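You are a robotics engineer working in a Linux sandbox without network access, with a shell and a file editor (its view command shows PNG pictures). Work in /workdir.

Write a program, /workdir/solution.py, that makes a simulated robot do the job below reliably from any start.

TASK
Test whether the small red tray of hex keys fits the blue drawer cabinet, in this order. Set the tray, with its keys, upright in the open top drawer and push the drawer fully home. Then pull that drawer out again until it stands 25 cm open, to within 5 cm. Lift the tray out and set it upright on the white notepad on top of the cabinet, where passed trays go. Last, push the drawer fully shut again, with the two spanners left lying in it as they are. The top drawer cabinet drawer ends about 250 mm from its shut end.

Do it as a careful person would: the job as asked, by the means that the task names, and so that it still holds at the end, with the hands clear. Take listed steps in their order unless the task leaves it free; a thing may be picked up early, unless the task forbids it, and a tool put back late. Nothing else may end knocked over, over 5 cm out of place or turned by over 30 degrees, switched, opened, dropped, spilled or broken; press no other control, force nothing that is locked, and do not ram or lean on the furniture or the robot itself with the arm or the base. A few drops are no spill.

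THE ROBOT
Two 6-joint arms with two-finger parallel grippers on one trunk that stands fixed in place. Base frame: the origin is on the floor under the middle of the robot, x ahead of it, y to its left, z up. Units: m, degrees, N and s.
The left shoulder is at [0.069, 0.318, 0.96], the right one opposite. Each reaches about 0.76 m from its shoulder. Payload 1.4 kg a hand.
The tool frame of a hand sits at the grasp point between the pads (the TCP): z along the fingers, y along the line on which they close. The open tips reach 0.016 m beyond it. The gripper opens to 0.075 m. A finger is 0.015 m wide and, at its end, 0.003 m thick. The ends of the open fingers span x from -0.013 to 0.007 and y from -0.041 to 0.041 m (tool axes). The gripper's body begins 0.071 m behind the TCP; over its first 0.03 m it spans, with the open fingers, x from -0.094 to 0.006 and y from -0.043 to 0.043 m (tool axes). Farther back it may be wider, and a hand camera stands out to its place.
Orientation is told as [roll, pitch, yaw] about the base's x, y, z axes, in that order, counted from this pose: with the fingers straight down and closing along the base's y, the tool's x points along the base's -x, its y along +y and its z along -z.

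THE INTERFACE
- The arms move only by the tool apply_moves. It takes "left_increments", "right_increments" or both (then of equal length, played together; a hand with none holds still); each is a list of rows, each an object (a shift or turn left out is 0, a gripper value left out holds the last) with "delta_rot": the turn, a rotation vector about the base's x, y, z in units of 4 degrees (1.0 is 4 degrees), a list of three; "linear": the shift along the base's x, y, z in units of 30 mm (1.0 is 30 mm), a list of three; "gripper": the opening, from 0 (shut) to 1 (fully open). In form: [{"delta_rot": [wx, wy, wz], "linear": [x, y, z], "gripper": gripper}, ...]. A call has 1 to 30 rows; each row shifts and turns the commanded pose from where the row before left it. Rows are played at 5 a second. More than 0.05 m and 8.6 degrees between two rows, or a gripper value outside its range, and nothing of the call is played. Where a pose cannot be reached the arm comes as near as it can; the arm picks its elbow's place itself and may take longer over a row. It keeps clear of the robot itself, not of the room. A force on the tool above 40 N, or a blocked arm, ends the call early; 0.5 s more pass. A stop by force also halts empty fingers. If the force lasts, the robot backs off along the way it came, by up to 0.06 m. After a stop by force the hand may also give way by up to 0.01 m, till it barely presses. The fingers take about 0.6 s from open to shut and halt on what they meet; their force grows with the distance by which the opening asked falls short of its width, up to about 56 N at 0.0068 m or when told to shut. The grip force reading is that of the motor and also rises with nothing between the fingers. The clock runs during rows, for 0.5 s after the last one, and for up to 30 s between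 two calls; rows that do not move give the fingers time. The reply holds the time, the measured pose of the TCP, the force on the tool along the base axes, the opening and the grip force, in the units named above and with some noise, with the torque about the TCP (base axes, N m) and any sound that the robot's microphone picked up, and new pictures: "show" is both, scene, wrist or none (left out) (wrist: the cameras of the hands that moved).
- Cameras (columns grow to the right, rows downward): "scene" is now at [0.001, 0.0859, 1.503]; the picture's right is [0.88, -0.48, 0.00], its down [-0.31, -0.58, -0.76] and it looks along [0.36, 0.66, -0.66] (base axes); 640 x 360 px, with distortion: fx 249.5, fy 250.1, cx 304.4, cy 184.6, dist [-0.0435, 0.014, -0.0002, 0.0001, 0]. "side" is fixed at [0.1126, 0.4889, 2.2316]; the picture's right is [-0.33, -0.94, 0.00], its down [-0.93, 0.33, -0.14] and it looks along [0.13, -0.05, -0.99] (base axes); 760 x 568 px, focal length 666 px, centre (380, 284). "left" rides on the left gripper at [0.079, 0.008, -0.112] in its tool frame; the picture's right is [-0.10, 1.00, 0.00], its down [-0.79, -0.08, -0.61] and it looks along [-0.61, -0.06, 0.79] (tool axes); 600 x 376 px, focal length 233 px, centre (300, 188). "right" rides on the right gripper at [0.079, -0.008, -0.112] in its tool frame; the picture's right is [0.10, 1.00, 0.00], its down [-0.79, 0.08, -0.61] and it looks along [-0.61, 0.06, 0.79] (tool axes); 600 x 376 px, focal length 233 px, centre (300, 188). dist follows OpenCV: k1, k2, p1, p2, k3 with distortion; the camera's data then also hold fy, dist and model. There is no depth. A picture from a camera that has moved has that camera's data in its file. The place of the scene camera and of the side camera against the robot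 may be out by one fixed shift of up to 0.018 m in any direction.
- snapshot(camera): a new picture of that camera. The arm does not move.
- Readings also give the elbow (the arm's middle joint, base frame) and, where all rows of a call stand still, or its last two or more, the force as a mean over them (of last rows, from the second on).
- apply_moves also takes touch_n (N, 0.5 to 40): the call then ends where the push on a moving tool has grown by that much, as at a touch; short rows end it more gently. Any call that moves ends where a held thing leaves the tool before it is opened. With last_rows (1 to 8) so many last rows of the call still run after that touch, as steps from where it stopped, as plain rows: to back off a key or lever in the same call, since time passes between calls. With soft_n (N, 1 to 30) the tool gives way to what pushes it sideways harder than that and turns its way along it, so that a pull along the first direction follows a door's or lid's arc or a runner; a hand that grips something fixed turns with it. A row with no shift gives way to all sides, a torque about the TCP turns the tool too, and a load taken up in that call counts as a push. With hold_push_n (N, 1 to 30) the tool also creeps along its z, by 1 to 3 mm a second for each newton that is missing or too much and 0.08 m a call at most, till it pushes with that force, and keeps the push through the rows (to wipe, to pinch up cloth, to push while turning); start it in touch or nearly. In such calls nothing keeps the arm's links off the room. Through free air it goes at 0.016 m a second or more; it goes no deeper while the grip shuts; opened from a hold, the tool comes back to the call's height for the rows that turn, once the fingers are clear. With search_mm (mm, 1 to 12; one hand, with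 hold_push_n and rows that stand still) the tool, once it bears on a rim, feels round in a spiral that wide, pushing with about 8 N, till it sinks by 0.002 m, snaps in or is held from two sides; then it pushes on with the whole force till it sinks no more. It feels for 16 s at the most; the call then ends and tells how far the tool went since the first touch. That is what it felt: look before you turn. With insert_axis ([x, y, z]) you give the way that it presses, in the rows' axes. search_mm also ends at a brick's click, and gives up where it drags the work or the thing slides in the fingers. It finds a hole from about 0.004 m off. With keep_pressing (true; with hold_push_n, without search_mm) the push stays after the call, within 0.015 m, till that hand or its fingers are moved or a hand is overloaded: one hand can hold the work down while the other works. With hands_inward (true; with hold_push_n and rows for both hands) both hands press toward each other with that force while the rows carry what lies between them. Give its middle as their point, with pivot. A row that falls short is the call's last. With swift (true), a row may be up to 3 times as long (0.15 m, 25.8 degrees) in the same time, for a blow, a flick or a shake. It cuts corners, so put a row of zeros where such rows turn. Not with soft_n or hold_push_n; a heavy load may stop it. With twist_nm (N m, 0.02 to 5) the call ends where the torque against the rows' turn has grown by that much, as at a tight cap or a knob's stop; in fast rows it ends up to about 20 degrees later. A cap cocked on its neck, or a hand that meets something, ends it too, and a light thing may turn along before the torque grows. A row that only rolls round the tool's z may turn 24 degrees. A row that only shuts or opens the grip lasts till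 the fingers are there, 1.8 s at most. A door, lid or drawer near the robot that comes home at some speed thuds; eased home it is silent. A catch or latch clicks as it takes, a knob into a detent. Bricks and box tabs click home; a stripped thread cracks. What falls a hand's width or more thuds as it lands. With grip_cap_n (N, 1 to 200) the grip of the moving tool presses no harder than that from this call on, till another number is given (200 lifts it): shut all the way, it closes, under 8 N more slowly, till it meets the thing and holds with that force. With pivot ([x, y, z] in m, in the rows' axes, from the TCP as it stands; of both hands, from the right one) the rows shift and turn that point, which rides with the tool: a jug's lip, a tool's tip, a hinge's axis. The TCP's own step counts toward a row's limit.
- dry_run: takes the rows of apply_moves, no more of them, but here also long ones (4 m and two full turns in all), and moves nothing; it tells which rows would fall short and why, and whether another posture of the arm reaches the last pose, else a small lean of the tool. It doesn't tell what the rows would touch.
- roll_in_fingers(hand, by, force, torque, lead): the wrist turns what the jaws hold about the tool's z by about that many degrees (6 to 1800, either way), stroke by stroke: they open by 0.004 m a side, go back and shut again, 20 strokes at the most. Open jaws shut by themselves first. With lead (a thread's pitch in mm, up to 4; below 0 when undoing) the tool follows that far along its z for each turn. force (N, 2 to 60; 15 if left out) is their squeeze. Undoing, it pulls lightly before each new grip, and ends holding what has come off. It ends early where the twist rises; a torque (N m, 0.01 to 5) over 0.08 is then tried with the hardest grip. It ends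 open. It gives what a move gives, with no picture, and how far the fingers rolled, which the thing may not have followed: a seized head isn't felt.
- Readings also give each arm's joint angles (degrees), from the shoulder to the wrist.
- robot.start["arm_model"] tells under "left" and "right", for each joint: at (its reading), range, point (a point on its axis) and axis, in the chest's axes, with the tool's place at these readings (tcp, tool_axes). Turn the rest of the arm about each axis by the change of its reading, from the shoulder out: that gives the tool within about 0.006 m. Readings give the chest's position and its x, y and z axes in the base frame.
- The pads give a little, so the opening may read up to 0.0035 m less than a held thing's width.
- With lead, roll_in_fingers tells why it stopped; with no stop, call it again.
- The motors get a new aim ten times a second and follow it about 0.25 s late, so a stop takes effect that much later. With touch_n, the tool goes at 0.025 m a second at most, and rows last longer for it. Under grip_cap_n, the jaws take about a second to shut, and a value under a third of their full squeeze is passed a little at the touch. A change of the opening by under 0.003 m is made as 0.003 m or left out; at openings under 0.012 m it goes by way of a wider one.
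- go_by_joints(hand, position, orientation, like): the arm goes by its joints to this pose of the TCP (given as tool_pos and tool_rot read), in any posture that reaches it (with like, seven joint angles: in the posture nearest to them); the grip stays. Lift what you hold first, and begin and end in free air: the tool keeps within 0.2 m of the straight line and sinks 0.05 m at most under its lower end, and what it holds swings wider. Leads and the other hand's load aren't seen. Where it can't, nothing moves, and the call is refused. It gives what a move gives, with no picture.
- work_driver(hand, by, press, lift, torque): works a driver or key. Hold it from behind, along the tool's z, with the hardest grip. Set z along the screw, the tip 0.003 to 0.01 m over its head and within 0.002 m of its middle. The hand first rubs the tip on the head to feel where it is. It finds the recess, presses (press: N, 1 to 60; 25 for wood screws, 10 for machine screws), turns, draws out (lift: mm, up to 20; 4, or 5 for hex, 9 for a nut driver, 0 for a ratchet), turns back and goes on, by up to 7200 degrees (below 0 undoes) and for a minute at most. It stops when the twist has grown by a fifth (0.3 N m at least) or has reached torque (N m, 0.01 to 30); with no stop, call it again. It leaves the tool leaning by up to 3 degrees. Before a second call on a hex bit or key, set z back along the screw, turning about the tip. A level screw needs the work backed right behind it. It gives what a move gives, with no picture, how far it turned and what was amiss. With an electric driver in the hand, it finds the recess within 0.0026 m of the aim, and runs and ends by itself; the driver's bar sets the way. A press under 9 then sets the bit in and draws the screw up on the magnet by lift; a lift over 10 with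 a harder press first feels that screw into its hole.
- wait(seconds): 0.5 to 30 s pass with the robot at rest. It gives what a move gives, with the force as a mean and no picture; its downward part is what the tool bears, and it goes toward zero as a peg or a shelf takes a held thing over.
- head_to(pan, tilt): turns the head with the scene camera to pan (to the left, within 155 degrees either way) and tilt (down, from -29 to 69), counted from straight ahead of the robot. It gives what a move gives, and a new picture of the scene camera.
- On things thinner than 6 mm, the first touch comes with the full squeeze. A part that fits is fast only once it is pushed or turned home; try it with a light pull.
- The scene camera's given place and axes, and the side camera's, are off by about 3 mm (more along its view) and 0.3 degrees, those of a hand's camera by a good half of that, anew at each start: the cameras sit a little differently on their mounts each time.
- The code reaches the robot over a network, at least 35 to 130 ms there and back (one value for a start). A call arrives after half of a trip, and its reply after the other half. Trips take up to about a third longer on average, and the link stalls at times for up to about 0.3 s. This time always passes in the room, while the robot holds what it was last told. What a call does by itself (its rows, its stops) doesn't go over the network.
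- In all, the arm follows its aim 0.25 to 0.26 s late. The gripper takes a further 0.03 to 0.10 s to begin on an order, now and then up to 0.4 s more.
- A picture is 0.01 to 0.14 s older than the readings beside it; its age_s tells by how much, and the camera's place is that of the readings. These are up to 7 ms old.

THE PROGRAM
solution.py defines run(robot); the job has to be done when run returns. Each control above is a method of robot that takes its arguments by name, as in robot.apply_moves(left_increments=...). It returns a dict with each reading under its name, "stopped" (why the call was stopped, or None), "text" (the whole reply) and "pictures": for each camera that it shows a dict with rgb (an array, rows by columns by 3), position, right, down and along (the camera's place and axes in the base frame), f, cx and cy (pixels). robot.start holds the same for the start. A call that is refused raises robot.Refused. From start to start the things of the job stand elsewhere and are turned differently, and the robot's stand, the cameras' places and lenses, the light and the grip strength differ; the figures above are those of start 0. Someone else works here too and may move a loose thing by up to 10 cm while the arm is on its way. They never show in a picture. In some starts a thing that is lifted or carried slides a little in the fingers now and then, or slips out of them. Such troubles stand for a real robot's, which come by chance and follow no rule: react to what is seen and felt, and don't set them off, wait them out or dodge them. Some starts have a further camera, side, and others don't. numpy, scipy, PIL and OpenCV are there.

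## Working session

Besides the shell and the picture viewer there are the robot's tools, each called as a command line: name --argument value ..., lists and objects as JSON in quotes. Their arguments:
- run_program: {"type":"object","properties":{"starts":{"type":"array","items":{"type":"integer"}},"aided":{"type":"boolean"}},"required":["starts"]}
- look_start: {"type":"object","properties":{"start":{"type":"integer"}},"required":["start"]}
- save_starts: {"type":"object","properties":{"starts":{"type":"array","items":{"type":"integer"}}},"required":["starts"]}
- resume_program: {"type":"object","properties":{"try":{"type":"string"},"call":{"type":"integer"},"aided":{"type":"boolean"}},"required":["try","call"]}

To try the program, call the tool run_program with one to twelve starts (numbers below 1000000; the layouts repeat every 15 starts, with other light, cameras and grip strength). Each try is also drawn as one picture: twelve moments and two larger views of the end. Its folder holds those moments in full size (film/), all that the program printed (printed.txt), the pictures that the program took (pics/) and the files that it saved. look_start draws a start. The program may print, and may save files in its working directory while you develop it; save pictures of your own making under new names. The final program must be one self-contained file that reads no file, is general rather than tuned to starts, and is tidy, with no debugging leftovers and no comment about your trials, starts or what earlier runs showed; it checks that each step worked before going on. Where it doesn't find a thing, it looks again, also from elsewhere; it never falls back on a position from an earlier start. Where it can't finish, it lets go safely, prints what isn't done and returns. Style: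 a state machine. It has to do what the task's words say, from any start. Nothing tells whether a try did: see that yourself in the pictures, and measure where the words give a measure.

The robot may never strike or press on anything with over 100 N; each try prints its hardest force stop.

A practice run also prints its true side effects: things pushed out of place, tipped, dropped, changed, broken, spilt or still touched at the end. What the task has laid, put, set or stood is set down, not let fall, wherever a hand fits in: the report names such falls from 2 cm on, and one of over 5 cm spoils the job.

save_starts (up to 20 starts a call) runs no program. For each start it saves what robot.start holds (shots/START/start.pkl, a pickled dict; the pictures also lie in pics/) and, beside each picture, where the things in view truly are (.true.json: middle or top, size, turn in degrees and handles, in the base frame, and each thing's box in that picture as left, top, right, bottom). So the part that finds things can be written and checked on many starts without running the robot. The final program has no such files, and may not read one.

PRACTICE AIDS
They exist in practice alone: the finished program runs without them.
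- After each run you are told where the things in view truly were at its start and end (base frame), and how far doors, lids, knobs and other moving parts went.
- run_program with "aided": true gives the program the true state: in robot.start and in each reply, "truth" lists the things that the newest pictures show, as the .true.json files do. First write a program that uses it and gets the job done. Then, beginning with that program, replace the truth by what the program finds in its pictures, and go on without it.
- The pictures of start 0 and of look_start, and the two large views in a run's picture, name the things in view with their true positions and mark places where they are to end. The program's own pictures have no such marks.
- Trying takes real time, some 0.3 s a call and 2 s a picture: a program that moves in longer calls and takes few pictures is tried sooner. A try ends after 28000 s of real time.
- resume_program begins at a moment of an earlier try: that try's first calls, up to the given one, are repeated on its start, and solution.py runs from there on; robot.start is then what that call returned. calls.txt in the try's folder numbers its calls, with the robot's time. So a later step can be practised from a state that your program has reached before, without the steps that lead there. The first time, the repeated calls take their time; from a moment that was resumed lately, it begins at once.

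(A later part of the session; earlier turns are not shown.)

View /workdir/dev/z.png

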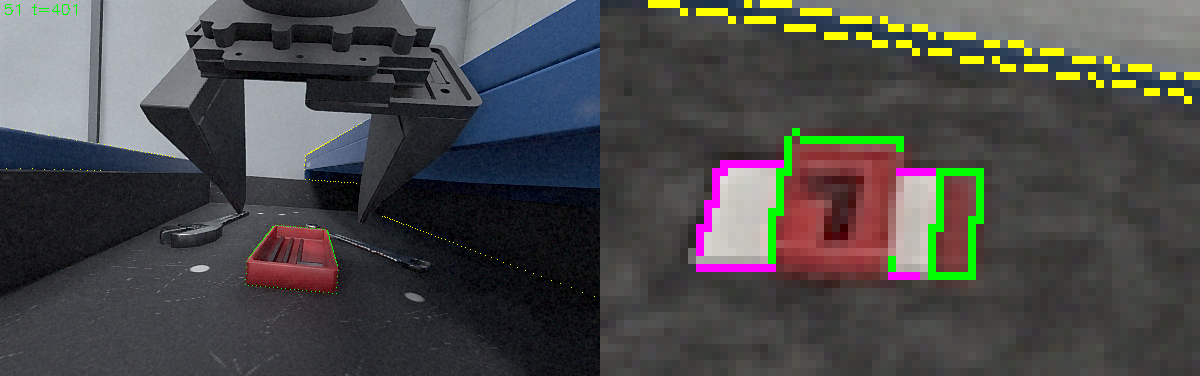

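```bash
cd /workdir && ls && wc -l src/* dev/*.py && cat build.sh && cat src/a_geom.py src/b_kin.py
```

```text
__pycache__
build.sh
dev
old
pics
runs
shots
solution.py
src
start0
   199 src/a_geom.py
   238 src/b_kin.py
   347 src/c_see.py
   153 src/d_plan.py
   393 src/e_job.py
    57 dev/bundle.py
    25 dev/common.py
    85 dev/debug.py
    25 dev/e1.py
    60 dev/e2.py
    24 dev/e3.py
    23 dev/e4.py
     7 dev/e5.py
    58 dev/explib.py
    41 dev/fit1.py
    91 dev/fitdims.py
    36 dev/kin.py
     9 dev/lag.py
    30 dev/lib.py
    13 dev/mont.py
    29 dev/ov.py
     7 dev/ovs.py
    18 dev/reach.py
     6 dev/sub.py
    12 dev/summ.py
    16 dev/summ2.py
    15 dev/t1.py
    39 dev/t_plan.py
    23 dev/t_scene.py
     8 dev/zoom.py
  2087 total
#!/bin/sh
cd /workdir
if [ "$1" = final ]; then cat src/*.py > solution.py; else cat src/*.py dev/debug.py | sed 's/^        shown = all(shares/        _D["shares"] = shares\n&/' > solution.py; fi
python -m py_compile solution.py && wc -l solution.py
"""Tests whether the tray of hex keys fits the top drawer, then sets it on the notepad."""
import enum
import itertools

import cv2
import numpy as np
from scipy import ndimage
from scipy.optimize import linprog
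from scipy.sparse.csgraph import dijkstra
from scipy.spatial.transform import Rotation

# Sizes in metres. The cabinet's frame lies on the floor under the middle of its front, with x to the right
# and y into the cabinet. The frames of the tray and the notepad lie in the middle of their undersides.
TOP_Z, RIM_Z, BEAM_Z = 0.960, 0.9696, 0.931
HALF_WIDTH, DEPTH, RIM = 0.3408, 0.4565, 0.008
FRONT_HALF, FRONT_THICK, FRONT_Z = 0.3145, 0.0127, (0.824, 0.9305)
RAIL_HALF, RAIL_OUT, RAIL_Z = 0.292, 0.036, (0.9037, 0.9278)
INSIDE_HALF, FLOOR_Z, SIDE_Z = 0.300, 0.837, 0.908
TRAVEL, TEST_OPENING = 0.375, 0.25
TRAY, TRAY_WALL = np.array([0.120, 0.064, 0.018]), 0.004
PAD, BINDING = np.array([0.105, 0.148, 0.008]), 0.0216

UP = np.array([0.0, 0.0, 1.0])
FINGERS_DOWN = np.diag([-1.0, 1.0, -1.0])


class Trouble(Exception):
    """A step cannot be carried out as things stand."""


# ---------------------------------------------------------------------------------------------------------
# Geometry. Angles are in degrees, poses are 4 x 4 matrices, and most functions take arrays of them.
# ---------------------------------------------------------------------------------------------------------
def length(v):
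    return np.linalg.norm(v, axis=-1)


def unit(v):
    return v / np.maximum(length(v), 1e-12)[..., None]


def dot(a, b):
    return (a * b).sum(-1)


def wrap(angle, period=360.0):
    return (angle + period / 2) % period - period / 2


def grid(*axes):
    return [g.ravel() for g in np.meshgrid(*axes, indexing="ij")]


def vector(x, y, z):
    return np.stack(np.broadcast_arrays(x, y, z), -1).astype(float)


def turn(axis, degrees):
    a = np.radians(np.asarray(degrees, float))
    i, j = (axis + 1) % 3, (axis + 2) % 3
    m = np.zeros(a.shape + (3, 3))
    m[..., axis, axis] = 1
    m[..., i, i] = m[..., j, j] = np.cos(a)
    m[..., j, i], m[..., i, j] = np.sin(a), -np.sin(a)
    return m


def frame(position=(0, 0, 0), rotation=np.eye(3)):
    position, rotation = np.asarray(position, float), np.asarray(rotation, float)
    t = np.zeros(np.broadcast_shapes(position.shape[:-1], rotation.shape[:-2]) + (4, 4))
    t[..., :3, :3], t[..., :3, 3], t[..., 3, 3] = rotation, position, 1
    return t


def flat(x, y, z, yaw):
    return frame(vector(x, y, z), turn(2, yaw))


def invert(t):
    r = np.swapaxes(t[..., :3, :3], -1, -2)
    return frame(-(r @ t[..., :3, 3:])[..., 0], r)


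def apply(t, points):
    return np.asarray(points, float) @ np.swapaxes(t[..., :3, :3], -1, -2) + t[..., None, :3, 3]


def place_of(t):
    return t[..., :3, 3]


def shifted(t, shift):
    return frame(place_of(t) + shift, t[..., :3, :3])


def bearing(v):
    return np.degrees(np.arctan2(v[..., 1], v[..., 0]))


def yaw_of(t):
    return bearing(t[..., :3, 0])


def tilt_of(t):
    return np.degrees(np.arccos(np.clip(t[..., 2, 2], -1, 1)))


def levelled(t, z):
    return flat(t[0, 3], t[1, 3], z, yaw_of(t))


def rotation_between(a, b):
    """The rotation vector, in base axes, that turns frame a into frame b."""
    return Rotation.from_matrix(b[..., :3, :3] @ np.swapaxes(a[..., :3, :3], -1, -2)).as_rotvec(degrees=True)


def blend(a, b, count):
    """Frames along the straight way from a to b, both included."""
    f = np.linspace(0, 1, count)[:, None]
    return frame(place_of(a) + f * (place_of(b) - place_of(a)),
                 Rotation.from_rotvec(f * rotation_between(a, b), degrees=True).as_matrix() @ a[:3, :3])


class Box:
    def __init__(self, pose, low, high, colour="", part=""):
        self.pose, self.colour, self.part = pose, colour, part
        self.low, self.high = np.minimum(low, high).astype(float), np.maximum(low, high).astype(float)

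    def distance(self, points):
        local = (points - place_of(self.pose)) @ self.pose[:3, :3]
        d = np.maximum(self.low - local, local - self.high)
        return length(np.maximum(d, 0)) + np.minimum(d.max(-1), 0)

    def hit(self, origin, rays):
        """The distance along each ray to the box, infinite where it is missed."""
        start = (origin - place_of(self.pose)) @ self.pose[:3, :3]
        d = rays @ self.pose[:3, :3]
        d = np.where(np.abs(d) < 1e-9, 1e-9, d)
        a, b = (self.low - start) / d, (self.high - start) / d
        near, far = np.minimum(a, b).max(-1), np.maximum(a, b).min(-1)
        return np.where((near < far) & (near > 0), near, np.inf)


def distance_to(boxes, points):
    return np.min([box.distance(points) for box in boxes], axis=0)


def cabinet_boxes(pose):
    w = HALF_WIDTH
    shapes = [([-w, 0, BEAM_Z], [w, DEPTH, TOP_Z - 1e-4], "blue"),
              ([-w + RIM, RIM, BEAM_Z + 0.01], [w - RIM, DEPTH - RIM, TOP_Z], "dark"),
              ([-w, DEPTH - RIM, BEAM_Z], [w, DEPTH, RIM_Z], "blue"),
              ([-w, 0, BEAM_Z], [w, RIM, RIM_Z], "blue"),
              ([-w, 0, 0], [w, DEPTH, FRONT_Z[0] - 0.003], "blue"),
              ([-RAIL_HALF, -RAIL_OUT, 0], [RAIL_HALF, 0, FRONT_Z[0] - 0.005], "mixed")]
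    for s in (-1, 1):
        shapes += [([s * w, 0, BEAM_Z], [s * (w - RIM), DEPTH, RIM_Z], "blue"),
                   ([s * w, 0, 0], [s * (FRONT_HALF + 0.003), DEPTH, BEAM_Z], "blue")]
    return [Box(pose, *shape, "cabinet") for shape in shapes]


def drawer_boxes(pose):
    w, sheet = INSIDE_HALF, 0.004
    shapes = [([-FRONT_HALF, 0, FRONT_Z[0]], [FRONT_HALF, FRONT_THICK, FRONT_Z[1]], "blue"),
              ([-RAIL_HALF, -RAIL_OUT, RAIL_Z[1] - sheet], [RAIL_HALF, 0, RAIL_Z[1]], "metal"),
              ([-RAIL_HALF, -RAIL_OUT, RAIL_Z[0]], [RAIL_HALF, sheet - RAIL_OUT, RAIL_Z[1]], "metal"),
              ([-w, FRONT_THICK, FRONT_Z[0] + sheet], [w, 0.42, FLOOR_Z], "dark"),
              ([-w, FRONT_THICK, FLOOR_Z], [w, FRONT_THICK + sheet, SIDE_Z], "dark")]
    shapes += [([s * w, FRONT_THICK, FRONT_Z[0] + sheet], [s * (w + sheet), 0.42, SIDE_Z], "dark") for s in (-1, 1)]
    return [Box(pose, *shape, "drawer") for shape in shapes]


def tray_boxes(pose):
    return [Box(pose, TRAY * [-0.5, -0.5, 0], TRAY * [0.5, 0.5, 1], "red", "tray")]


def pad_boxes(pose):
    x, y, z = PAD * [0.5, 0.5, 1]
    return [Box(pose, [-x, -y, 0], [x, y - BINDING, z], "white", "pad"),
            Box(pose, [-x, y - BINDING, 0], [x, y, z], "red", "pad")]


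def room_boxes(cabinet):
    """Space beside and behind the cabinet that is left to walls, benches and what stands on them."""
    return [Box(cabinet, [HALF_WIDTH + 0.01, -0.15, 0], [1.5, 0.6, 0.92]),
            Box(cabinet, [HALF_WIDTH + 0.09, 0.25, 0], [1.5, 0.6, 1.06]),
            Box(cabinet, [-1.5, -0.6, 0], [-HALF_WIDTH - 0.02, 0.6, 2]),
            Box(cabinet, [-1.5, DEPTH + 0.02, 0], [1.5, 1, 2])]


def rim_boxes(drawer):
    """Space round the drawer's walls, so that no part of a hand that reaches into it hangs down outside."""
    return [Box(drawer, [INSIDE_HALF, -0.1, SIDE_Z - 0.1], [INSIDE_HALF + 0.1, TRAVEL, SIDE_Z]),
            Box(drawer, [-FRONT_HALF, -0.1, SIDE_Z - 0.1], [FRONT_HALF, 0, RAIL_Z[1]])]


SHAPES = {"cabinet": cabinet_boxes, "drawer": drawer_boxes, "tray": tray_boxes, "pad": pad_boxes}


# ---------------------------------------------------------------------------------------------------------
# The arms
# ---------------------------------------------------------------------------------------------------------
UPPER_ARM, FOREARM, FOREARM_BEND, HAND_LINK = 0.264, 0.25224, 13.76, 0.074
WRIST_TO_TCP = np.array([0.044, 0.0, 0.1663])
FULL_GAP = 0.075
FINGER_CORNER, FINGER_END = np.array([0.007, 0.0, 0.016]), np.array([-0.002, 0.0, 0.016])
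PALM_POINTS = np.array(list(itertools.product((-0.094, -0.044, 0.006), (-0.05, 0.0, 0.05), (-0.071, -0.1))))
HAND_BALLS = np.array([[0.086, 0.009, -0.1215, 0.0145], [0.086, -0.009, -0.1215, 0.0145], [0.05, 0, -0.1215, 0.008],
                       [0.015, 0, -0.1215, 0.008], [-0.088, 0, -0.108, 0.018], [-0.044, 0, -0.12, 0.032],
                       [-0.044, 0, -0.15, 0.032], [-0.044, 0, -0.18, 0.034]])
TRUNK = [Box(np.eye(4), [-0.07, -0.41, 0.0], [0.17, 0.41, 0.90]),
         Box(np.eye(4), [-0.07, -0.04, 0.0], [0.01, 0.04, 1.6]),
         Box(np.eye(4), [-0.12, -0.13, 1.42], [0.12, 0.13, 1.7])]
FOLDED = np.array([0.0, -45.0, 115.0, 70.0, 0.0, 0.0])
FOLDS = np.array([FOLDED[1:4], (-15, 95, 45), (5, 70, 30), (10, 90, -10), (45, 45, 10)])
FRICTION = np.array([0.2, 0.62, 0.35, 0.3, 0.28, 0.28])


def finger_points(gap, side):
    """Points on the edges of one finger, in the tool frame, from its end to its root."""
    points = []
    for f in (0.0, 0.15, 0.3, 0.5, 0.75, 1.0):
        for x, thickening in ((FINGER_CORNER[0], 0.024), (-0.011 - 0.08 * f, 0.01)):
            points += [[x, side * (gap / 2 + y), FINGER_END[2] - 0.082 * f] for y in (0, 0.003 + thickening * f)]
    return np.array(points)


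def hand_pose(point, at, heading, lean, roll=0.0):
    """The tool with one of its points at a place, leaning from straight down toward a heading, then rolled."""
    return frame(at, turn(2, heading) @ turn(1, -np.asarray(lean)) @ FINGERS_DOWN @ turn(2, roll)) @ frame(-point)


def backed(tool, back, up=0.0):
    return shifted(tool, up * UP - back * tool[..., :3, 2])


class Kinematics:
    """Six angles, counted alike for both arms: swing, shoulder, elbow, wrist pitch, wrist yaw and roll."""

    def __init__(self, start, side):
        model = start["arm_model"][side]
        ranges = np.array([ends for ends in model["range"] if ends[1] > ends[0]])
        signs = [-1, 1, 1, 1, -1, -1] if side == "left" else 1
        self.limits = np.sort((ranges.T - [0, 0, 0, 0, 90, 0]) * signs, axis=0)
        self.limits[0, 2] = FOREARM_BEND + 6
        swing, shoulder = np.add(model["point"][:2], start["chest position"])
        self.base = np.array([swing[0], swing[1], shoulder[2]])
        self.offset = length((shoulder - swing)[:2])
        self.error = np.zeros(6)

    def chain(self, q):
        """The tool's frame, the shoulder, elbow and wrist, and the wrist's outer motor."""
        swing, shoulder, elbow, pitch, yaw, roll = np.moveaxis(np.radians(q)[..., None], -2, 0)
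        out = np.cos(swing) * [1, 0, 0] + np.sin(swing) * [0, 1, 0]

        def along(angle):
            return np.sin(angle) * out + np.cos(angle) * UP

        joints = [self.base + self.offset * out]
        joints.append(joints[0] + UPPER_ARM * along(shoulder))
        joints.append(joints[1] + FOREARM * along(shoulder + elbow - np.radians(FOREARM_BEND)))
        link, axis = along(shoulder + elbow + pitch), along(shoulder + elbow + pitch + np.pi / 2)
        z = np.cos(yaw) * link - np.sin(yaw) * np.cross(UP, out)
        x = np.cos(roll) * axis + np.sin(roll) * np.cross(z, axis)
        axes = np.stack([x, np.cross(z, x), z], -1)
        centre = joints[2] + HAND_LINK * link
        return frame(centre + axes @ WRIST_TO_TCP, axes), joints, centre - 0.06 * axis - 0.015 * link

    def forward(self, q):
        return self.chain(q)[0]

    def solve(self, tool):
        """The angles for a tool frame, and how much farther the arm could stretch there."""
        centre = place_of(tool) - tool[..., :3, :3] @ WRIST_TO_TCP - self.base
        out = unit(centre * [1, 1, 0])
        x, z = tool[..., :3, 0], tool[..., :3, 2]
        link = wrap(np.arctan2(dot(z, out), z[..., 2]) - 0.75 * np.pi, 2 * np.pi) + 0.75 * np.pi
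        axis = np.cos(link)[..., None] * out - np.sin(link)[..., None] * UP
        r = dot(centre, out) - self.offset - HAND_LINK * np.sin(link)
        h = centre[..., 2] - HAND_LINK * np.cos(link)
        bend = np.arccos(np.clip((r * r + h * h - UPPER_ARM ** 2 - FOREARM ** 2) / (2 * UPPER_ARM * FOREARM), -1, 1))
        shoulder = np.arctan2(r, h) - np.arctan2(FOREARM * np.sin(bend), UPPER_ARM + FOREARM * np.cos(bend))
        elbow = bend + np.radians(FOREARM_BEND)
        q = np.stack([np.arctan2(out[..., 1], out[..., 0]), shoulder, elbow, link - shoulder - elbow,
                      -np.arcsin(np.clip(dot(z, np.cross(UP, out)), -1, 1)),
                      np.arctan2(dot(x, np.cross(z, axis)), dot(x, axis))], -1)
        return np.degrees(q), UPPER_ARM + FOREARM - np.hypot(r, h)

    def inverse(self, tool):
        return self.solve(tool)[0]

    def ease(self, tool):
        """How far a tool frame lies within reach, in metres of stretch; a degree of joint range counts 2 mm."""
        q, stretch = self.solve(tool)
        spare = np.minimum(q - self.error - self.limits[0], self.limits[1] - q + self.error).min(-1)
        return np.where(stretch < 0, stretch - 0.015, np.minimum(stretch, 0.002 * spare))

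    def balls(self, q, gap, finger_ends=True):
        """The centres and radii of balls that stand for the arm; the ends of the fingers may be left out."""
        tool, (shoulder, elbow, wrist), motor = self.chain(q)
        corners = np.vstack([finger_points(gap, s)[0 if finger_ends else 12:] for s in (1, -1)] + [PALM_POINTS])
        links = [motor] + [elbow + f * (wrist - elbow) for f in np.linspace(0, 1, 6)]
        links += [elbow + f * (shoulder - elbow) for f in (0.2, 0.4, 0.6)]
        centres = np.concatenate([apply(tool, np.vstack([corners, HAND_BALLS[:, :3]])), np.stack(links, -2)], -2)
        return centres, np.concatenate([np.zeros(len(corners)), HAND_BALLS[:, 3], np.full(len(links), 0.042)])

    def clearance(self, q, boxes, gap=FULL_GAP, finger_ends=True):
        centres, radii = self.balls(q, gap, finger_ends)
        return (distance_to(boxes, centres) - radii).min(-1)

    def margins(self, tools, boxes, gap=FULL_GAP):
        """Ease and clearance for each of some sequences of tool frames, at the worst of the sequence."""
        ease = self.ease(tools).min(-1)
        room = np.full(ease.shape, -1.0)
        if (ease > 0).any():
            room[ease > 0] = self.clearance(self.inverse(tools[ease > 0]), boxes, gap, finger_ends=False).min(-1)
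        return ease, room

    def route(self, start, goal, boxes, gap):
        """The shortest way from posture to posture that keeps clear of the boxes, through a few likely ones."""
        ends = np.array([start, goal])
        nodes = [start, goal]
        for tool, (back, up) in itertools.product(self.forward(ends), itertools.product((0, .025, .08), (0, .06, .12))):
            if back + up > 0 and self.ease(backed(tool, back, up)) > 0.003:
                nodes.append(self.inverse(backed(tool, back, up)))
        for swing, fold, end in itertools.product(np.linspace(start[0], goal[0], 3), FOLDS, ends):
            nodes.append([swing, *fold, *end[4:]])
        nodes = np.array(nodes)
        costs = length((nodes[:, None] - nodes) * [1.3, 1.3, 1, 0.7, 0.5, 0.3]) + 5
        at_ends = self.clearance(ends, boxes, gap) - 0.003
        ways = {}
        while True:
            previous = dijkstra(costs, indices=1, return_predecessors=True)[1]
            if previous[0] < 0:
                raise Trouble("there is no free way for the arm")
            legs = [(0, previous[0])]
            while legs[-1][1] != 1:
                legs.append((legs[-1][1], previous[legs[-1][1]]))
            for a, b in set(legs) - set(ways):
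                way = ways[a, b] = np.linspace(nodes[a], nodes[b], int(np.abs(nodes[a] - nodes[b]).max() / 2) + 2)
                away = np.maximum(np.abs(way[:, None] - ends).max(-1) - 8, 0)
                wanted = np.minimum((at_ends + 0.0007 * away).min(-1), 0.03)
                if (self.clearance(way, boxes, gap) < wanted).any():
                    costs[a, b] = costs[b, a] = np.inf
            if all(np.isfinite(costs[leg]) for leg in legs):
                return np.vstack([ways[leg] for leg in legs])


class Arm(Kinematics):
    """Moves one arm. Postures are the true ones: the readings plus the error that the hand camera has shown."""

    def __init__(self, robot, side):
        super().__init__(robot.start, side)
        self.robot, self.side, self.reply = robot, side, robot.start
        self.aim = self.read_pose
        self.gap_asked = self.gap

    @property
    def read_pose(self):
        rotation = Rotation.from_euler("xyz", self.reply[self.side + "_tool_rot"], degrees=True).as_matrix()
        return frame(self.reply[self.side + "_tool_pos"], rotation @ FINGERS_DOWN)

    @property
    def gap(self):
        return self.reply[self.side + "_finger_gap"]

    @property
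    def q(self):
        return self.inverse(self.read_pose) + self.error

    @property
    def pose(self):
        return self.forward(self.q)

    def play(self, aims):
        """Plays one call of rows through these commanded frames."""
        frames = np.concatenate([self.aim[None], aims])
        shifts, turns = np.diff(place_of(frames), axis=0) / 0.03, rotation_between(frames[:-1], frames[1:]) / 4
        rows = [{"linear": shift.tolist(), "delta_rot": spin.tolist(), "gripper": min(self.gap_asked / FULL_GAP, 1)}
                for shift, spin in zip(shifts, turns)]
        self.reply = self.robot.apply_moves(**{self.side + "_increments": rows})
        if self.reply["stopped"] or length(place_of(self.read_pose) - place_of(aims[-1])) > 0.06:
            self.aim = self.read_pose
            raise Trouble(f"the {self.side} arm was stopped: {self.reply['stopped'] or 'the rows fell short'}")
        self.aim = aims[-1]

    def follow(self, path, speed):
        """Goes along postures, easing in and out, at a top speed in m/s."""
        path = np.vstack([self.q, path])
        frames = self.forward(path)
        steps = np.maximum(length(np.diff(place_of(frames), axis=0)),
                           0.005 * length(rotation_between(frames[:-1], frames[1:])))
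        covered = np.concatenate([[0], np.cumsum(steps + 1e-9)])
        count = int(covered[-1] / (0.2 * speed) * np.pi / 2) + 2
        calls = -(-count // 29)
        t = (1 - np.cos(np.linspace(0, np.pi, -(-count // calls) + 1)[1:])) / 2
        # The joints trail their command by their friction, so each is led by that much the way that it last moves.
        last = path[-1] - path[max(0, np.searchsorted(covered, covered[-1] - 0.02) - 1)]
        lag, way = self.inverse(self.aim) - self.inverse(self.read_pose), np.sign(last)
        lead = way * np.clip(way * lag, FRICTION, 5 * FRICTION if covered[-1] < 0.03 else FRICTION)
        lead = np.where(np.abs(last) > 0.15 * FRICTION, lead, lag)
        for call in range(calls):
            at = np.append(call + t, call + 1) / calls * covered[-1]
            q = np.transpose([np.interp(at, covered, joint) for joint in path.T]) - self.error + lead
            self.play(self.forward(np.clip(q, *self.limits)))

    def glide(self, *targets, speed=0.08):
        """Goes in straight lines through tool frames."""
        frames = np.concatenate([blend(a, b, 12)[1:] for a, b in zip((self.pose,) + targets, targets)])
        if self.ease(frames).min() < min(self.ease(self.pose) - 0.002, -0.004):
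            raise Trouble("the way is out of the arm's reach")
        self.follow(self.inverse(frames), speed)

    def settle(self, target, within=0.0018):
        """Goes to a tool frame and corrects what the soft joints leave over. They are least sure of the height."""
        for _ in range(4):
            miss = (place_of(self.pose) - place_of(target)) * [1, 1, 0.5]
            if length(miss) < within and length(rotation_between(self.pose, target)) < 1.5:
                break
            self.glide(target, speed=0.06)

    def press_on(self, step, most):
        """Moves the command on in steps for as long as the hand follows. The soft joints keep the push gentle."""
        for _ in range(most):
            before = place_of(self.pose)
            self.play(blend(self.aim, shifted(self.aim, step), 5)[1:])
            if dot(place_of(self.pose) - before, unit(step)) < 0.25 * length(step):
                return

    def travel(self, goal, boxes):
        self.follow(self.route(self.q, goal, boxes, self.gap), speed=0.17)

    def set_gap(self, gap):
        self.gap_asked = gap
        self.play(np.array([self.aim] * 4))
```

```bash
cd /workdir && cat src/c_see.py
```

```text
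# ---------------------------------------------------------------------------------------------------------
# Seeing: the things are coloured boxes. Templates find them, then their outlines are fitted to the pictures.
# ---------------------------------------------------------------------------------------------------------
def camera_pose(picture):
    axes = np.column_stack([picture["right"], picture["down"], picture["along"]])
    return frame(picture["position"], Rotation.from_matrix(axes).as_matrix())


class View:
    """One picture, its colour maps and its camera."""

    def __init__(self, picture):
        self.pose = camera_pose(picture)
        self.focal = np.array([picture["f"], picture.get("fy", picture["f"])])
        self.centre = np.array([picture["cx"], picture["cy"]]) - 0.5
        self.dist = np.zeros(5) if picture.get("dist") is None else np.array(picture["dist"], float)
        rgb = picture["rgb"].astype(np.float32)
        self.size = np.array(rgb.shape[1::-1])
        shares = (rgb + 8) / (rgb.mean(2, keepdims=True) + 8)
        rgb /= np.median(shares[np.ptp(shares, axis=2) <= np.percentile(np.ptp(shares, axis=2), 60)], axis=0)
        r, g, b = rgb.transpose(2, 0, 1)
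        self.maps = {"red": np.maximum(r - g, 0), "blue": np.maximum(b - r, 0), "white": rgb.min(2)}
        r, g, b = cv2.GaussianBlur(rgb, (0, 0), 0.8).transpose(2, 0, 1)
        self.light = (r + g + b) / 3
        self.red = (r - np.maximum(g, b)) / (r + g + 30) > 0.14
        self.blue = (b - r) / (b + r + 30) > 0.14
        self.hidden = np.zeros(self.light.shape, np.uint8)

    def bend(self, xy):
        k1, k2, p1, p2, k3 = self.dist
        x, y = xy[..., 0], xy[..., 1]
        r2 = np.minimum(x * x + y * y, 4.0)
        g = 1 + r2 * (k1 + r2 * (k2 + r2 * k3))
        return np.stack([x * g + 2 * p1 * x * y + p2 * (r2 + 2 * x * x),
                         y * g + p1 * (r2 + 2 * y * y) + 2 * p2 * x * y], -1)

    def project(self, points, pose=None):
        local = apply(invert(self.pose if pose is None else pose), points)
        return self.bend(local[..., :2] / np.maximum(local[..., 2:], 1e-4)) * self.focal + self.centre

    def rays(self, pixels):
        xy = seen = (pixels - self.centre) / self.focal
        for _ in range(8):
            xy = xy + seen - self.bend(xy)
        return unit(vector(xy[..., 0], xy[..., 1], 1) @ self.pose[:3, :3].T)

    @staticmethod
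    def sample(image, pixels, order=1):
        return ndimage.map_coordinates(image, [pixels[..., 1], pixels[..., 0]], order=order, output=np.float32)

    def shows(self, pixels):
        return ((pixels > 2) & (pixels < self.size - 3)).all(-1) & (self.sample(self.hidden, pixels, 0) == 0)

    def hide(self, points, margin):
        """Marks the convex shape of these points, and some pixels round it, as covered by the robot."""
        points = points[apply(invert(self.pose), points)[:, 2] > 0.01]
        if len(points):
            hull = cv2.convexHull(np.clip(self.project(points), -5000, 5000).astype(np.int32))
            cv2.fillConvexPoly(self.hidden, hull, 1)
            cv2.polylines(self.hidden, [hull], True, 1, 2 * int(margin))

    def cast(self, boxes, rays):
        """How far each ray goes, and the colour that it meets."""
        distances = np.array([box.hit(place_of(self.pose), rays) for box in boxes])
        nearest = distances.min(0)
        return nearest, np.where(np.isfinite(nearest), np.array([box.colour for box in boxes])[distances.argmin(0)], "")


class Plan:
    """A view laid flat on a level rectangle, as seen from above."""

    def __init__(self, view, pose, xs, ys, z, cell, boxes=()):
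        self.view, self.pose, self.z, self.cell = view, pose, z, cell
        self.x, self.y = np.meshgrid(np.arange(*xs, cell), np.arange(*ys, cell), indexing="ij")
        points = apply(pose, vector(self.x, self.y, z).reshape(-1, 3))
        self.pixels = view.project(points).reshape(self.x.shape + (2,))
        self.seen = view.shows(self.pixels)
        if boxes:
            sight = points - place_of(view.pose)
            self.seen &= (view.cast(boxes, unit(sight))[0] > length(sight) - 0.005).reshape(self.x.shape)

    def of(self, image):
        return self.view.sample(image.astype(np.float32), self.pixels) * self.seen

    def match(self, layers, reach, yaws):
        """The best score and pose of a template. Each layer pairs a map with the template's weights at x and y."""
        steps = np.arange(-int(reach / self.cell), int(reach / self.cell) + 1) * self.cell
        points = vector(*np.meshgrid(steps, steps, indexing="ij"), 0)
        best = (-np.inf, None)
        for yaw in yaws:
            x, y, _ = np.moveaxis(points @ turn(2, yaw), -1, 0)
            score = sum(cv2.filter2D(np.float32(image), -1, np.float32(weights(x, y)), borderType=cv2.BORDER_CONSTANT)
                        for image, weights in layers)
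            at = np.unravel_index(score.argmax(), score.shape)
            if score[at] > best[0]:
                best = (score[at], self.pose @ flat(self.x[at], self.y[at], 0, yaw))
        return best


def band(x, y, size, inner, outer):
    """Weights that sum to one, between two distances outside the edge of a centred rectangle."""
    outside = np.maximum(np.abs(x) - size[0] / 2, np.abs(y) - size[1] / 2)
    inside = (outside > inner) & (outside <= outer)
    return inside / inside.sum()


def search_cabinet(view):
    """The cabinet's top is a rectangle with a blue border and no blue within. Its front faces the robot."""
    plan = Plan(view, np.eye(4), (-0.6, 1.4), (-1.4, 1.4), (TOP_Z + RIM_Z) / 2, 0.008)
    blue, size = ndimage.maximum_filter(plan.of(view.blue), 3), (2 * HALF_WIDTH, DEPTH)
    score, pose = plan.match([(blue, lambda x, y: band(x, y, size, -0.012, 0) - band(x, y, size, -0.08, -0.035))],
                             0.43, range(0, 180, 2))
    if score < 0.4:
        return None
    return pose @ flat(0, 0, 0, 0 if invert(pose)[1, 3] < 0 else 180) @ frame([0, -DEPTH / 2, 0])


def search_opening(view, cabinet):
    """The opening at which the drawer best explains where the picture is blue."""
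    plan = Plan(view, cabinet, (-FRONT_HALF, FRONT_HALF), (-TRAVEL - 0.1, 0.02), FRONT_Z[1], 0.006)
    pixels = plan.pixels[::4][plan.seen[::4]]
    rays, blue = view.rays(pixels), view.sample(view.blue.astype(np.uint8), pixels, 0) > 0

    def score(opening):
        colour = view.cast(cabinet_boxes(cabinet) + drawer_boxes(cabinet @ frame([0, -opening, 0])), rays)[1]
        plain = np.isin(colour, ("dark", "metal", ""))
        return np.where(blue, 1, -1)[colour == "blue"].sum() + np.where(blue, -1, 0.05)[plain].sum()

    return max(np.arange(0, TRAVEL + 0.001, 0.005), key=score)


def search_pad(view, cabinet):
    """A white rectangle with a red binding at one end. Red on the white may be the tray."""
    plan = Plan(view, cabinet, (-HALF_WIDTH, HALF_WIDTH), (0, DEPTH), TOP_Z + PAD[2], 0.003)
    if not plan.seen.any():
        return None
    mat, red = np.median(plan.of(view.light)[plan.seen]), plan.of(view.red)
    white = plan.of((view.light > 1.4 * mat + 35) & ~view.red & ~view.blue)

    def sheet(x, y):
        return band(x, y + BINDING / 2, PAD[:2] - [0, BINDING], -1, 0)

    def binding(x, y):
        return band(x, y - (PAD[1] - BINDING) / 2, (PAD[0], BINDING), -1, 0)

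    score, pose = plan.match([(white, lambda x, y: sheet(x, y) - 0.3 * binding(x, y) - band(x, y, PAD, 0.004, 0.014)),
                              (red, lambda x, y: 0.4 * sheet(x, y) + 0.3 * binding(x, y))], 0.11, range(0, 360, 4))
    return shifted(pose, TOP_Z * UP) if score > 0.55 else None


def search_tray(view, cabinet, boxes):
    """A red rectangle on the cabinet's top or on the drawer's floor, other than the notepad's binding."""
    found = []
    solid = cv2.morphologyEx(view.red.astype(np.uint8), cv2.MORPH_CLOSE, np.ones((7, 7), np.uint8))
    rows, columns = np.nonzero(solid)
    on_binding = view.cast(boxes, view.rays(np.column_stack([columns, rows])))[1] == "red"
    solid[rows[on_binding], columns[on_binding]] = 0
    for z, half, ys in ((TOP_Z, HALF_WIDTH, (-0.02, DEPTH)), (FLOOR_Z, INSIDE_HALF, (-TRAVEL, 0.1))):
        plan = Plan(view, cabinet, (-half, half), ys, z + 0.012, 0.003, boxes)
        score, pose = plan.match([(plan.of(solid), lambda x, y: band(x, y, TRAY, -1, 0) - band(x, y, TRAY, 0.008, 0.02))],
                                 0.1, range(0, 180, 4))
        found.append((score, shifted(pose, z * UP)))
    score, pose = max(found, key=lambda pair: pair[0])
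    return pose if score > 0.45 else None


def clutter_map(view, drawer, boxes):
    """A function that tells, for points, how likely something lies on the drawer's floor there."""
    plan = Plan(view, drawer, (-INSIDE_HALF, INSIDE_HALF), (0, TRAVEL), FLOOR_Z + 0.005, 0.004, boxes)
    light = cv2.medianBlur(view.light, 3)
    busy = plan.of(np.abs(view.light - cv2.medianBlur(np.uint8(np.clip(light, 0, 255)), 15)) > 6 + 0.12 * light)
    inner = ndimage.binary_erosion(plan.seen, iterations=3)
    likely = np.where(inner, ndimage.gaussian_filter(busy * inner, 2), 0.02)

    def at(points):
        cells = (apply(invert(drawer), points)[..., :2] + [INSIDE_HALF, 0]) / plan.cell
        return ndimage.map_coordinates(likely, np.moveaxis(cells, -1, 0), order=1, mode="nearest")

    return at


def outline(view, boxes):
    """Visible points where red, white or blue ends: the points, their parts, colours and outward pixel normals."""
    points, tangents, corners, radii, parts = [], [], [], [], []
    for box, axis, a, b in itertools.product(boxes, range(3), (-1, 1), (-1, 1)):
        size, (i, j) = box.high - box.low, ((axis + 1) % 3, (axis + 2) % 3)
        count = max(2, int(size[axis] / (0.003 if box.part in ("tray", "pad") else 0.008)))
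        f = np.zeros((count, 3))
        f[:, axis], f[:, i], f[:, j] = np.linspace(-0.9, 0.9, count), a, b
        points.append(apply(box.pose, (box.low + box.high + f * size) / 2))
        tangents += [box.pose[:3, axis]] * count
        corners += [box.pose[:3, [i, j]].T] * count
        radii += [0 if box.part != "tray" else 0.005 if axis == 2 else 0.003 if f[0, 2] < 0 else 0.0015] * count
        parts += [box.part] * count
    points = np.vstack(points)
    lowest = np.where(np.array(parts) == "cabinet", BEAM_Z, FRONT_Z[0]) - 0.001
    keep = (points[:, 2] > lowest) & view.shows(view.project(points))
    points, tangents, corners, radii, parts = (np.array(a)[keep] for a in (points, tangents, corners, radii, parts))
    sight = points - place_of(view.pose)
    across = unit(np.cross(sight, tangents))
    (depth_a, side_a), (depth_b, side_b), (_, far_a), (_, far_b) = (
        view.cast(boxes, unit(sight) + s * across) for s in (3e-4, -3e-4, 2 / view.focal[0], -2 / view.focal[0]))
    usable = np.abs(np.minimum(depth_a, depth_b) - length(sight)) < 0.003
    usable &= (side_a != side_b) & (side_a == far_a) & (side_b == far_b) & (side_a != "mixed") & (side_b != "mixed")
    colours = np.full(len(points), "", "U5")
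    for name in ("blue", "white", "red"):
        colours[usable & ((side_a == name) | (side_b == name))] = name
    across *= np.where(side_b == colours, 1, -1)[:, None]
    points -= across * (radii * (np.abs(dot(corners, across[:, None])).sum(1) - 1))[:, None]
    normals = unit(view.project(points + 1e-4 * across) - view.project(points))
    return tuple(a[colours != ""] for a in (points, parts, colours, normals))


EDGE_STEP = {"red": 3.5, "blue": 3.5, "white": 12.0}


def best_shift(view, pixels, colours, normals, spread):
    """The shift in the picture, of about this spread in pixels, that lays an outline on edges of its colours."""
    shifts = np.column_stack(grid(*[np.linspace(-2.5, 2.5, 41) * spread] * 2))
    score = np.zeros(len(shifts))
    for name in set(colours):
        chosen = np.flatnonzero(colours == name)[::3]
        smooth = cv2.GaussianBlur(view.maps[name], (0, 0), 2.5)
        at, out = pixels[chosen, None] + shifts, 2 * normals[chosen, None]
        fall = view.sample(smooth, at - out, 0) - view.sample(smooth, at + out, 0)
        score += (np.clip(fall / (3 * EDGE_STEP[name]), -0.5, 1) * view.shows(at)).sum(0)
    return shifts[(3 * score / len(pixels) - 0.02 * (length(shifts) / spread) ** 2).argmax()]


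def find_edges(view, pixels, colours, normals, reach):
    """Where each colour really ends along its normal, within reach pixels; NaN where it does not."""
    steps = np.arange(-reach - 2, reach + 2.01, 0.25)
    lines = pixels[:, None] + steps[:, None] * normals[:, None]
    levels = np.zeros(lines.shape[:2], np.float32)
    for name in set(colours):
        levels[colours == name] = view.sample(view.maps[name], lines[colours == name]) / EDGE_STEP[name]
    fall = -4 * ndimage.gaussian_filter1d(levels, 3.2, axis=1, order=1)
    best = (fall * np.exp(-0.5 * (steps / reach) ** 2)).argmax(1)
    rows = np.arange(len(best))
    good = (fall[rows, best] > 1) & view.shows(lines[rows, best]) & (np.abs(steps[best]) <= reach)
    return np.where(good[:, None], lines[rows, best], np.nan)


class Belief:
    """One Gaussian over where the things are and by how much the cameras and the working arm's readings are off.

    Each entry has six numbers: a shift and a turn from its anchor frame, or an angle for each joint."""

    NAMES = ("cabinet", "drawer", "tray", "pad", "head", "lens", "offsets", "play")
    PLAY = np.array([0.25, 0.5, 0.5, 0.7, 0.6, 0.6])

    def __init__(self):
        self.slots = {name: slice(6 * i, 6 * i + 6) for i, name in enumerate(self.NAMES)}
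        self.mean, self.cov = np.zeros(6 * len(self.NAMES)), np.zeros((6 * len(self.NAMES),) * 2)
        self.anchors, self.arm, self.holding, self.last_q = {}, None, False, FOLDED
        self.loosen("head", [0.01, 0.01, 0.007, 0.3, 0.3, 0.3])
        self.loosen("lens", [0.001, 0.001, 0.0015, 0.2, 0.2, 0.2])
        self.loosen("offsets", [1.0, 1.5, 1.5, 2.0, 2.0, 2.0])
        self.loosen("play", self.PLAY)
        self.mean[self.slots["offsets"]] = [0, 0.7, 0, 1.5, 0, 0]

    def loosen(self, name, spread):
        self.cov[self.slots[name], self.slots[name]] += np.diag(np.square(spread))

    def put(self, name, anchor, spread):
        """Starts afresh with a thing: the drawer's anchor is in the cabinet's frame, a held tray's in the tool's."""
        slot = self.slots[name]
        self.anchors[name], self.mean[slot], self.cov[slot], self.cov[:, slot] = anchor, 0, 0, 0
        self.loosen(name, spread)

    def deviation(self, name, x):
        values = x[self.slots[name]]
        return frame(values[:3], Rotation.from_rotvec(values[3:], degrees=True).as_matrix())

    def arm_error(self, x):
        return x[self.slots["offsets"]] + x[self.slots["play"]]

    def tool(self, x):
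        return self.arm.forward(self.arm.q - self.arm.error + self.arm_error(x))

    def pose(self, name, x=None):
        x = self.mean if x is None else x
        pose = self.anchors[name] @ self.deviation(name, x)
        if name == "drawer":
            return self.pose("cabinet", x) @ pose
        return self.tool(x) @ pose if name == "tray" and self.holding else pose

    def boxes(self, *names, x=None):
        return [box for name in names or SHAPES if name in self.anchors for box in SHAPES[name](self.pose(name, x))]

    def head_camera(self, given, x):
        error = self.deviation("head", x)
        return shifted(given, place_of(error)) @ frame(rotation=error[:3, :3])

    def note_motion(self):
        """The play and sag of the joints change as the arm moves, so what was known of them fades."""
        kept = 0.95 * np.exp(-np.abs(self.arm.q - self.last_q).max() / 40)
        slot, self.last_q = self.slots["play"], self.arm.q
        self.mean[slot] *= kept
        self.cov[slot] *= kept
        self.cov[:, slot] *= kept
        self.loosen("play", self.PLAY * np.sqrt(1 - kept ** 2))

    def fit(self, view, camera, needed, spread):
        """Fits the outlines to a view whose pose is camera(x), if it shows the needed parts. Tells whether it does."""
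        values, vectors = np.linalg.eigh(self.cov)
        root = (vectors * np.sqrt(np.abs(values)))[:, values > 1e-10]
        z = np.zeros(root.shape[1])
        for reach in (8, 6, 4, 3, 2):
            x = self.mean + root @ z
            view.pose = camera(x)
            points, parts, colours, normals = outline(view, self.boxes(x=x))
            if len(points) < 10:
                return False
            pixels, groups = view.project(points), {str(name): parts == name for name in set(parts)}
            if not z.any():
                pixels += best_shift(view, pixels, colours, normals, spread)
                for group in (groups[name] for name in ("tray", "pad") if np.sum(groups.get(name, 0)) > 20):
                    pixels[group] += best_shift(view, pixels[group], colours[group], normals[group], spread / 2)
            found = find_edges(view, pixels, colours, normals, reach)
            noise = reach / 4 + 0.0005 * view.focal[0] / length(points - place_of(view.pose))
            share = sum(group * min(1, 25 / group.sum()) for group in groups.values()) * np.isfinite(found[:, 0])
            local = {name: apply(invert(self.pose(name, x)), points[group]) for name, group in groups.items()}

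            def misfit(z):
                x = self.mean + root @ z
                for name, group in groups.items():
                    points[group] = apply(self.pose(name, x), local[name])
                return np.nan_to_num(dot(view.project(points, camera(x)) - found, normals) / noise, nan=9)

            misses = misfit(z)
            slopes = np.column_stack([misfit(z + step) - misses for step in 0.01 * np.eye(len(z))]) / 0.01
            change, left = np.zeros(len(z)), misses if z.any() else np.zeros(len(misses))
            for _ in range(6):
                weighted = slopes.T * share / (1 + left ** 2)
                information = np.eye(len(z)) + weighted @ slopes
                change = -np.linalg.solve(information, weighted @ misses + z)
                left = misses + slopes @ change
            z = z + change
        shares = {name: np.mean(np.abs(left[group]) < 1.5) for name, group in groups.items() if group.sum() >= 15}
        shown = all(shares.get(name, 0) > 0.7 for name in needed)
        if shown:
            self.mean, self.cov = self.mean + root @ z, root @ np.linalg.solve(information, root.T)
        view.pose = camera(self.mean)
        return shown
```

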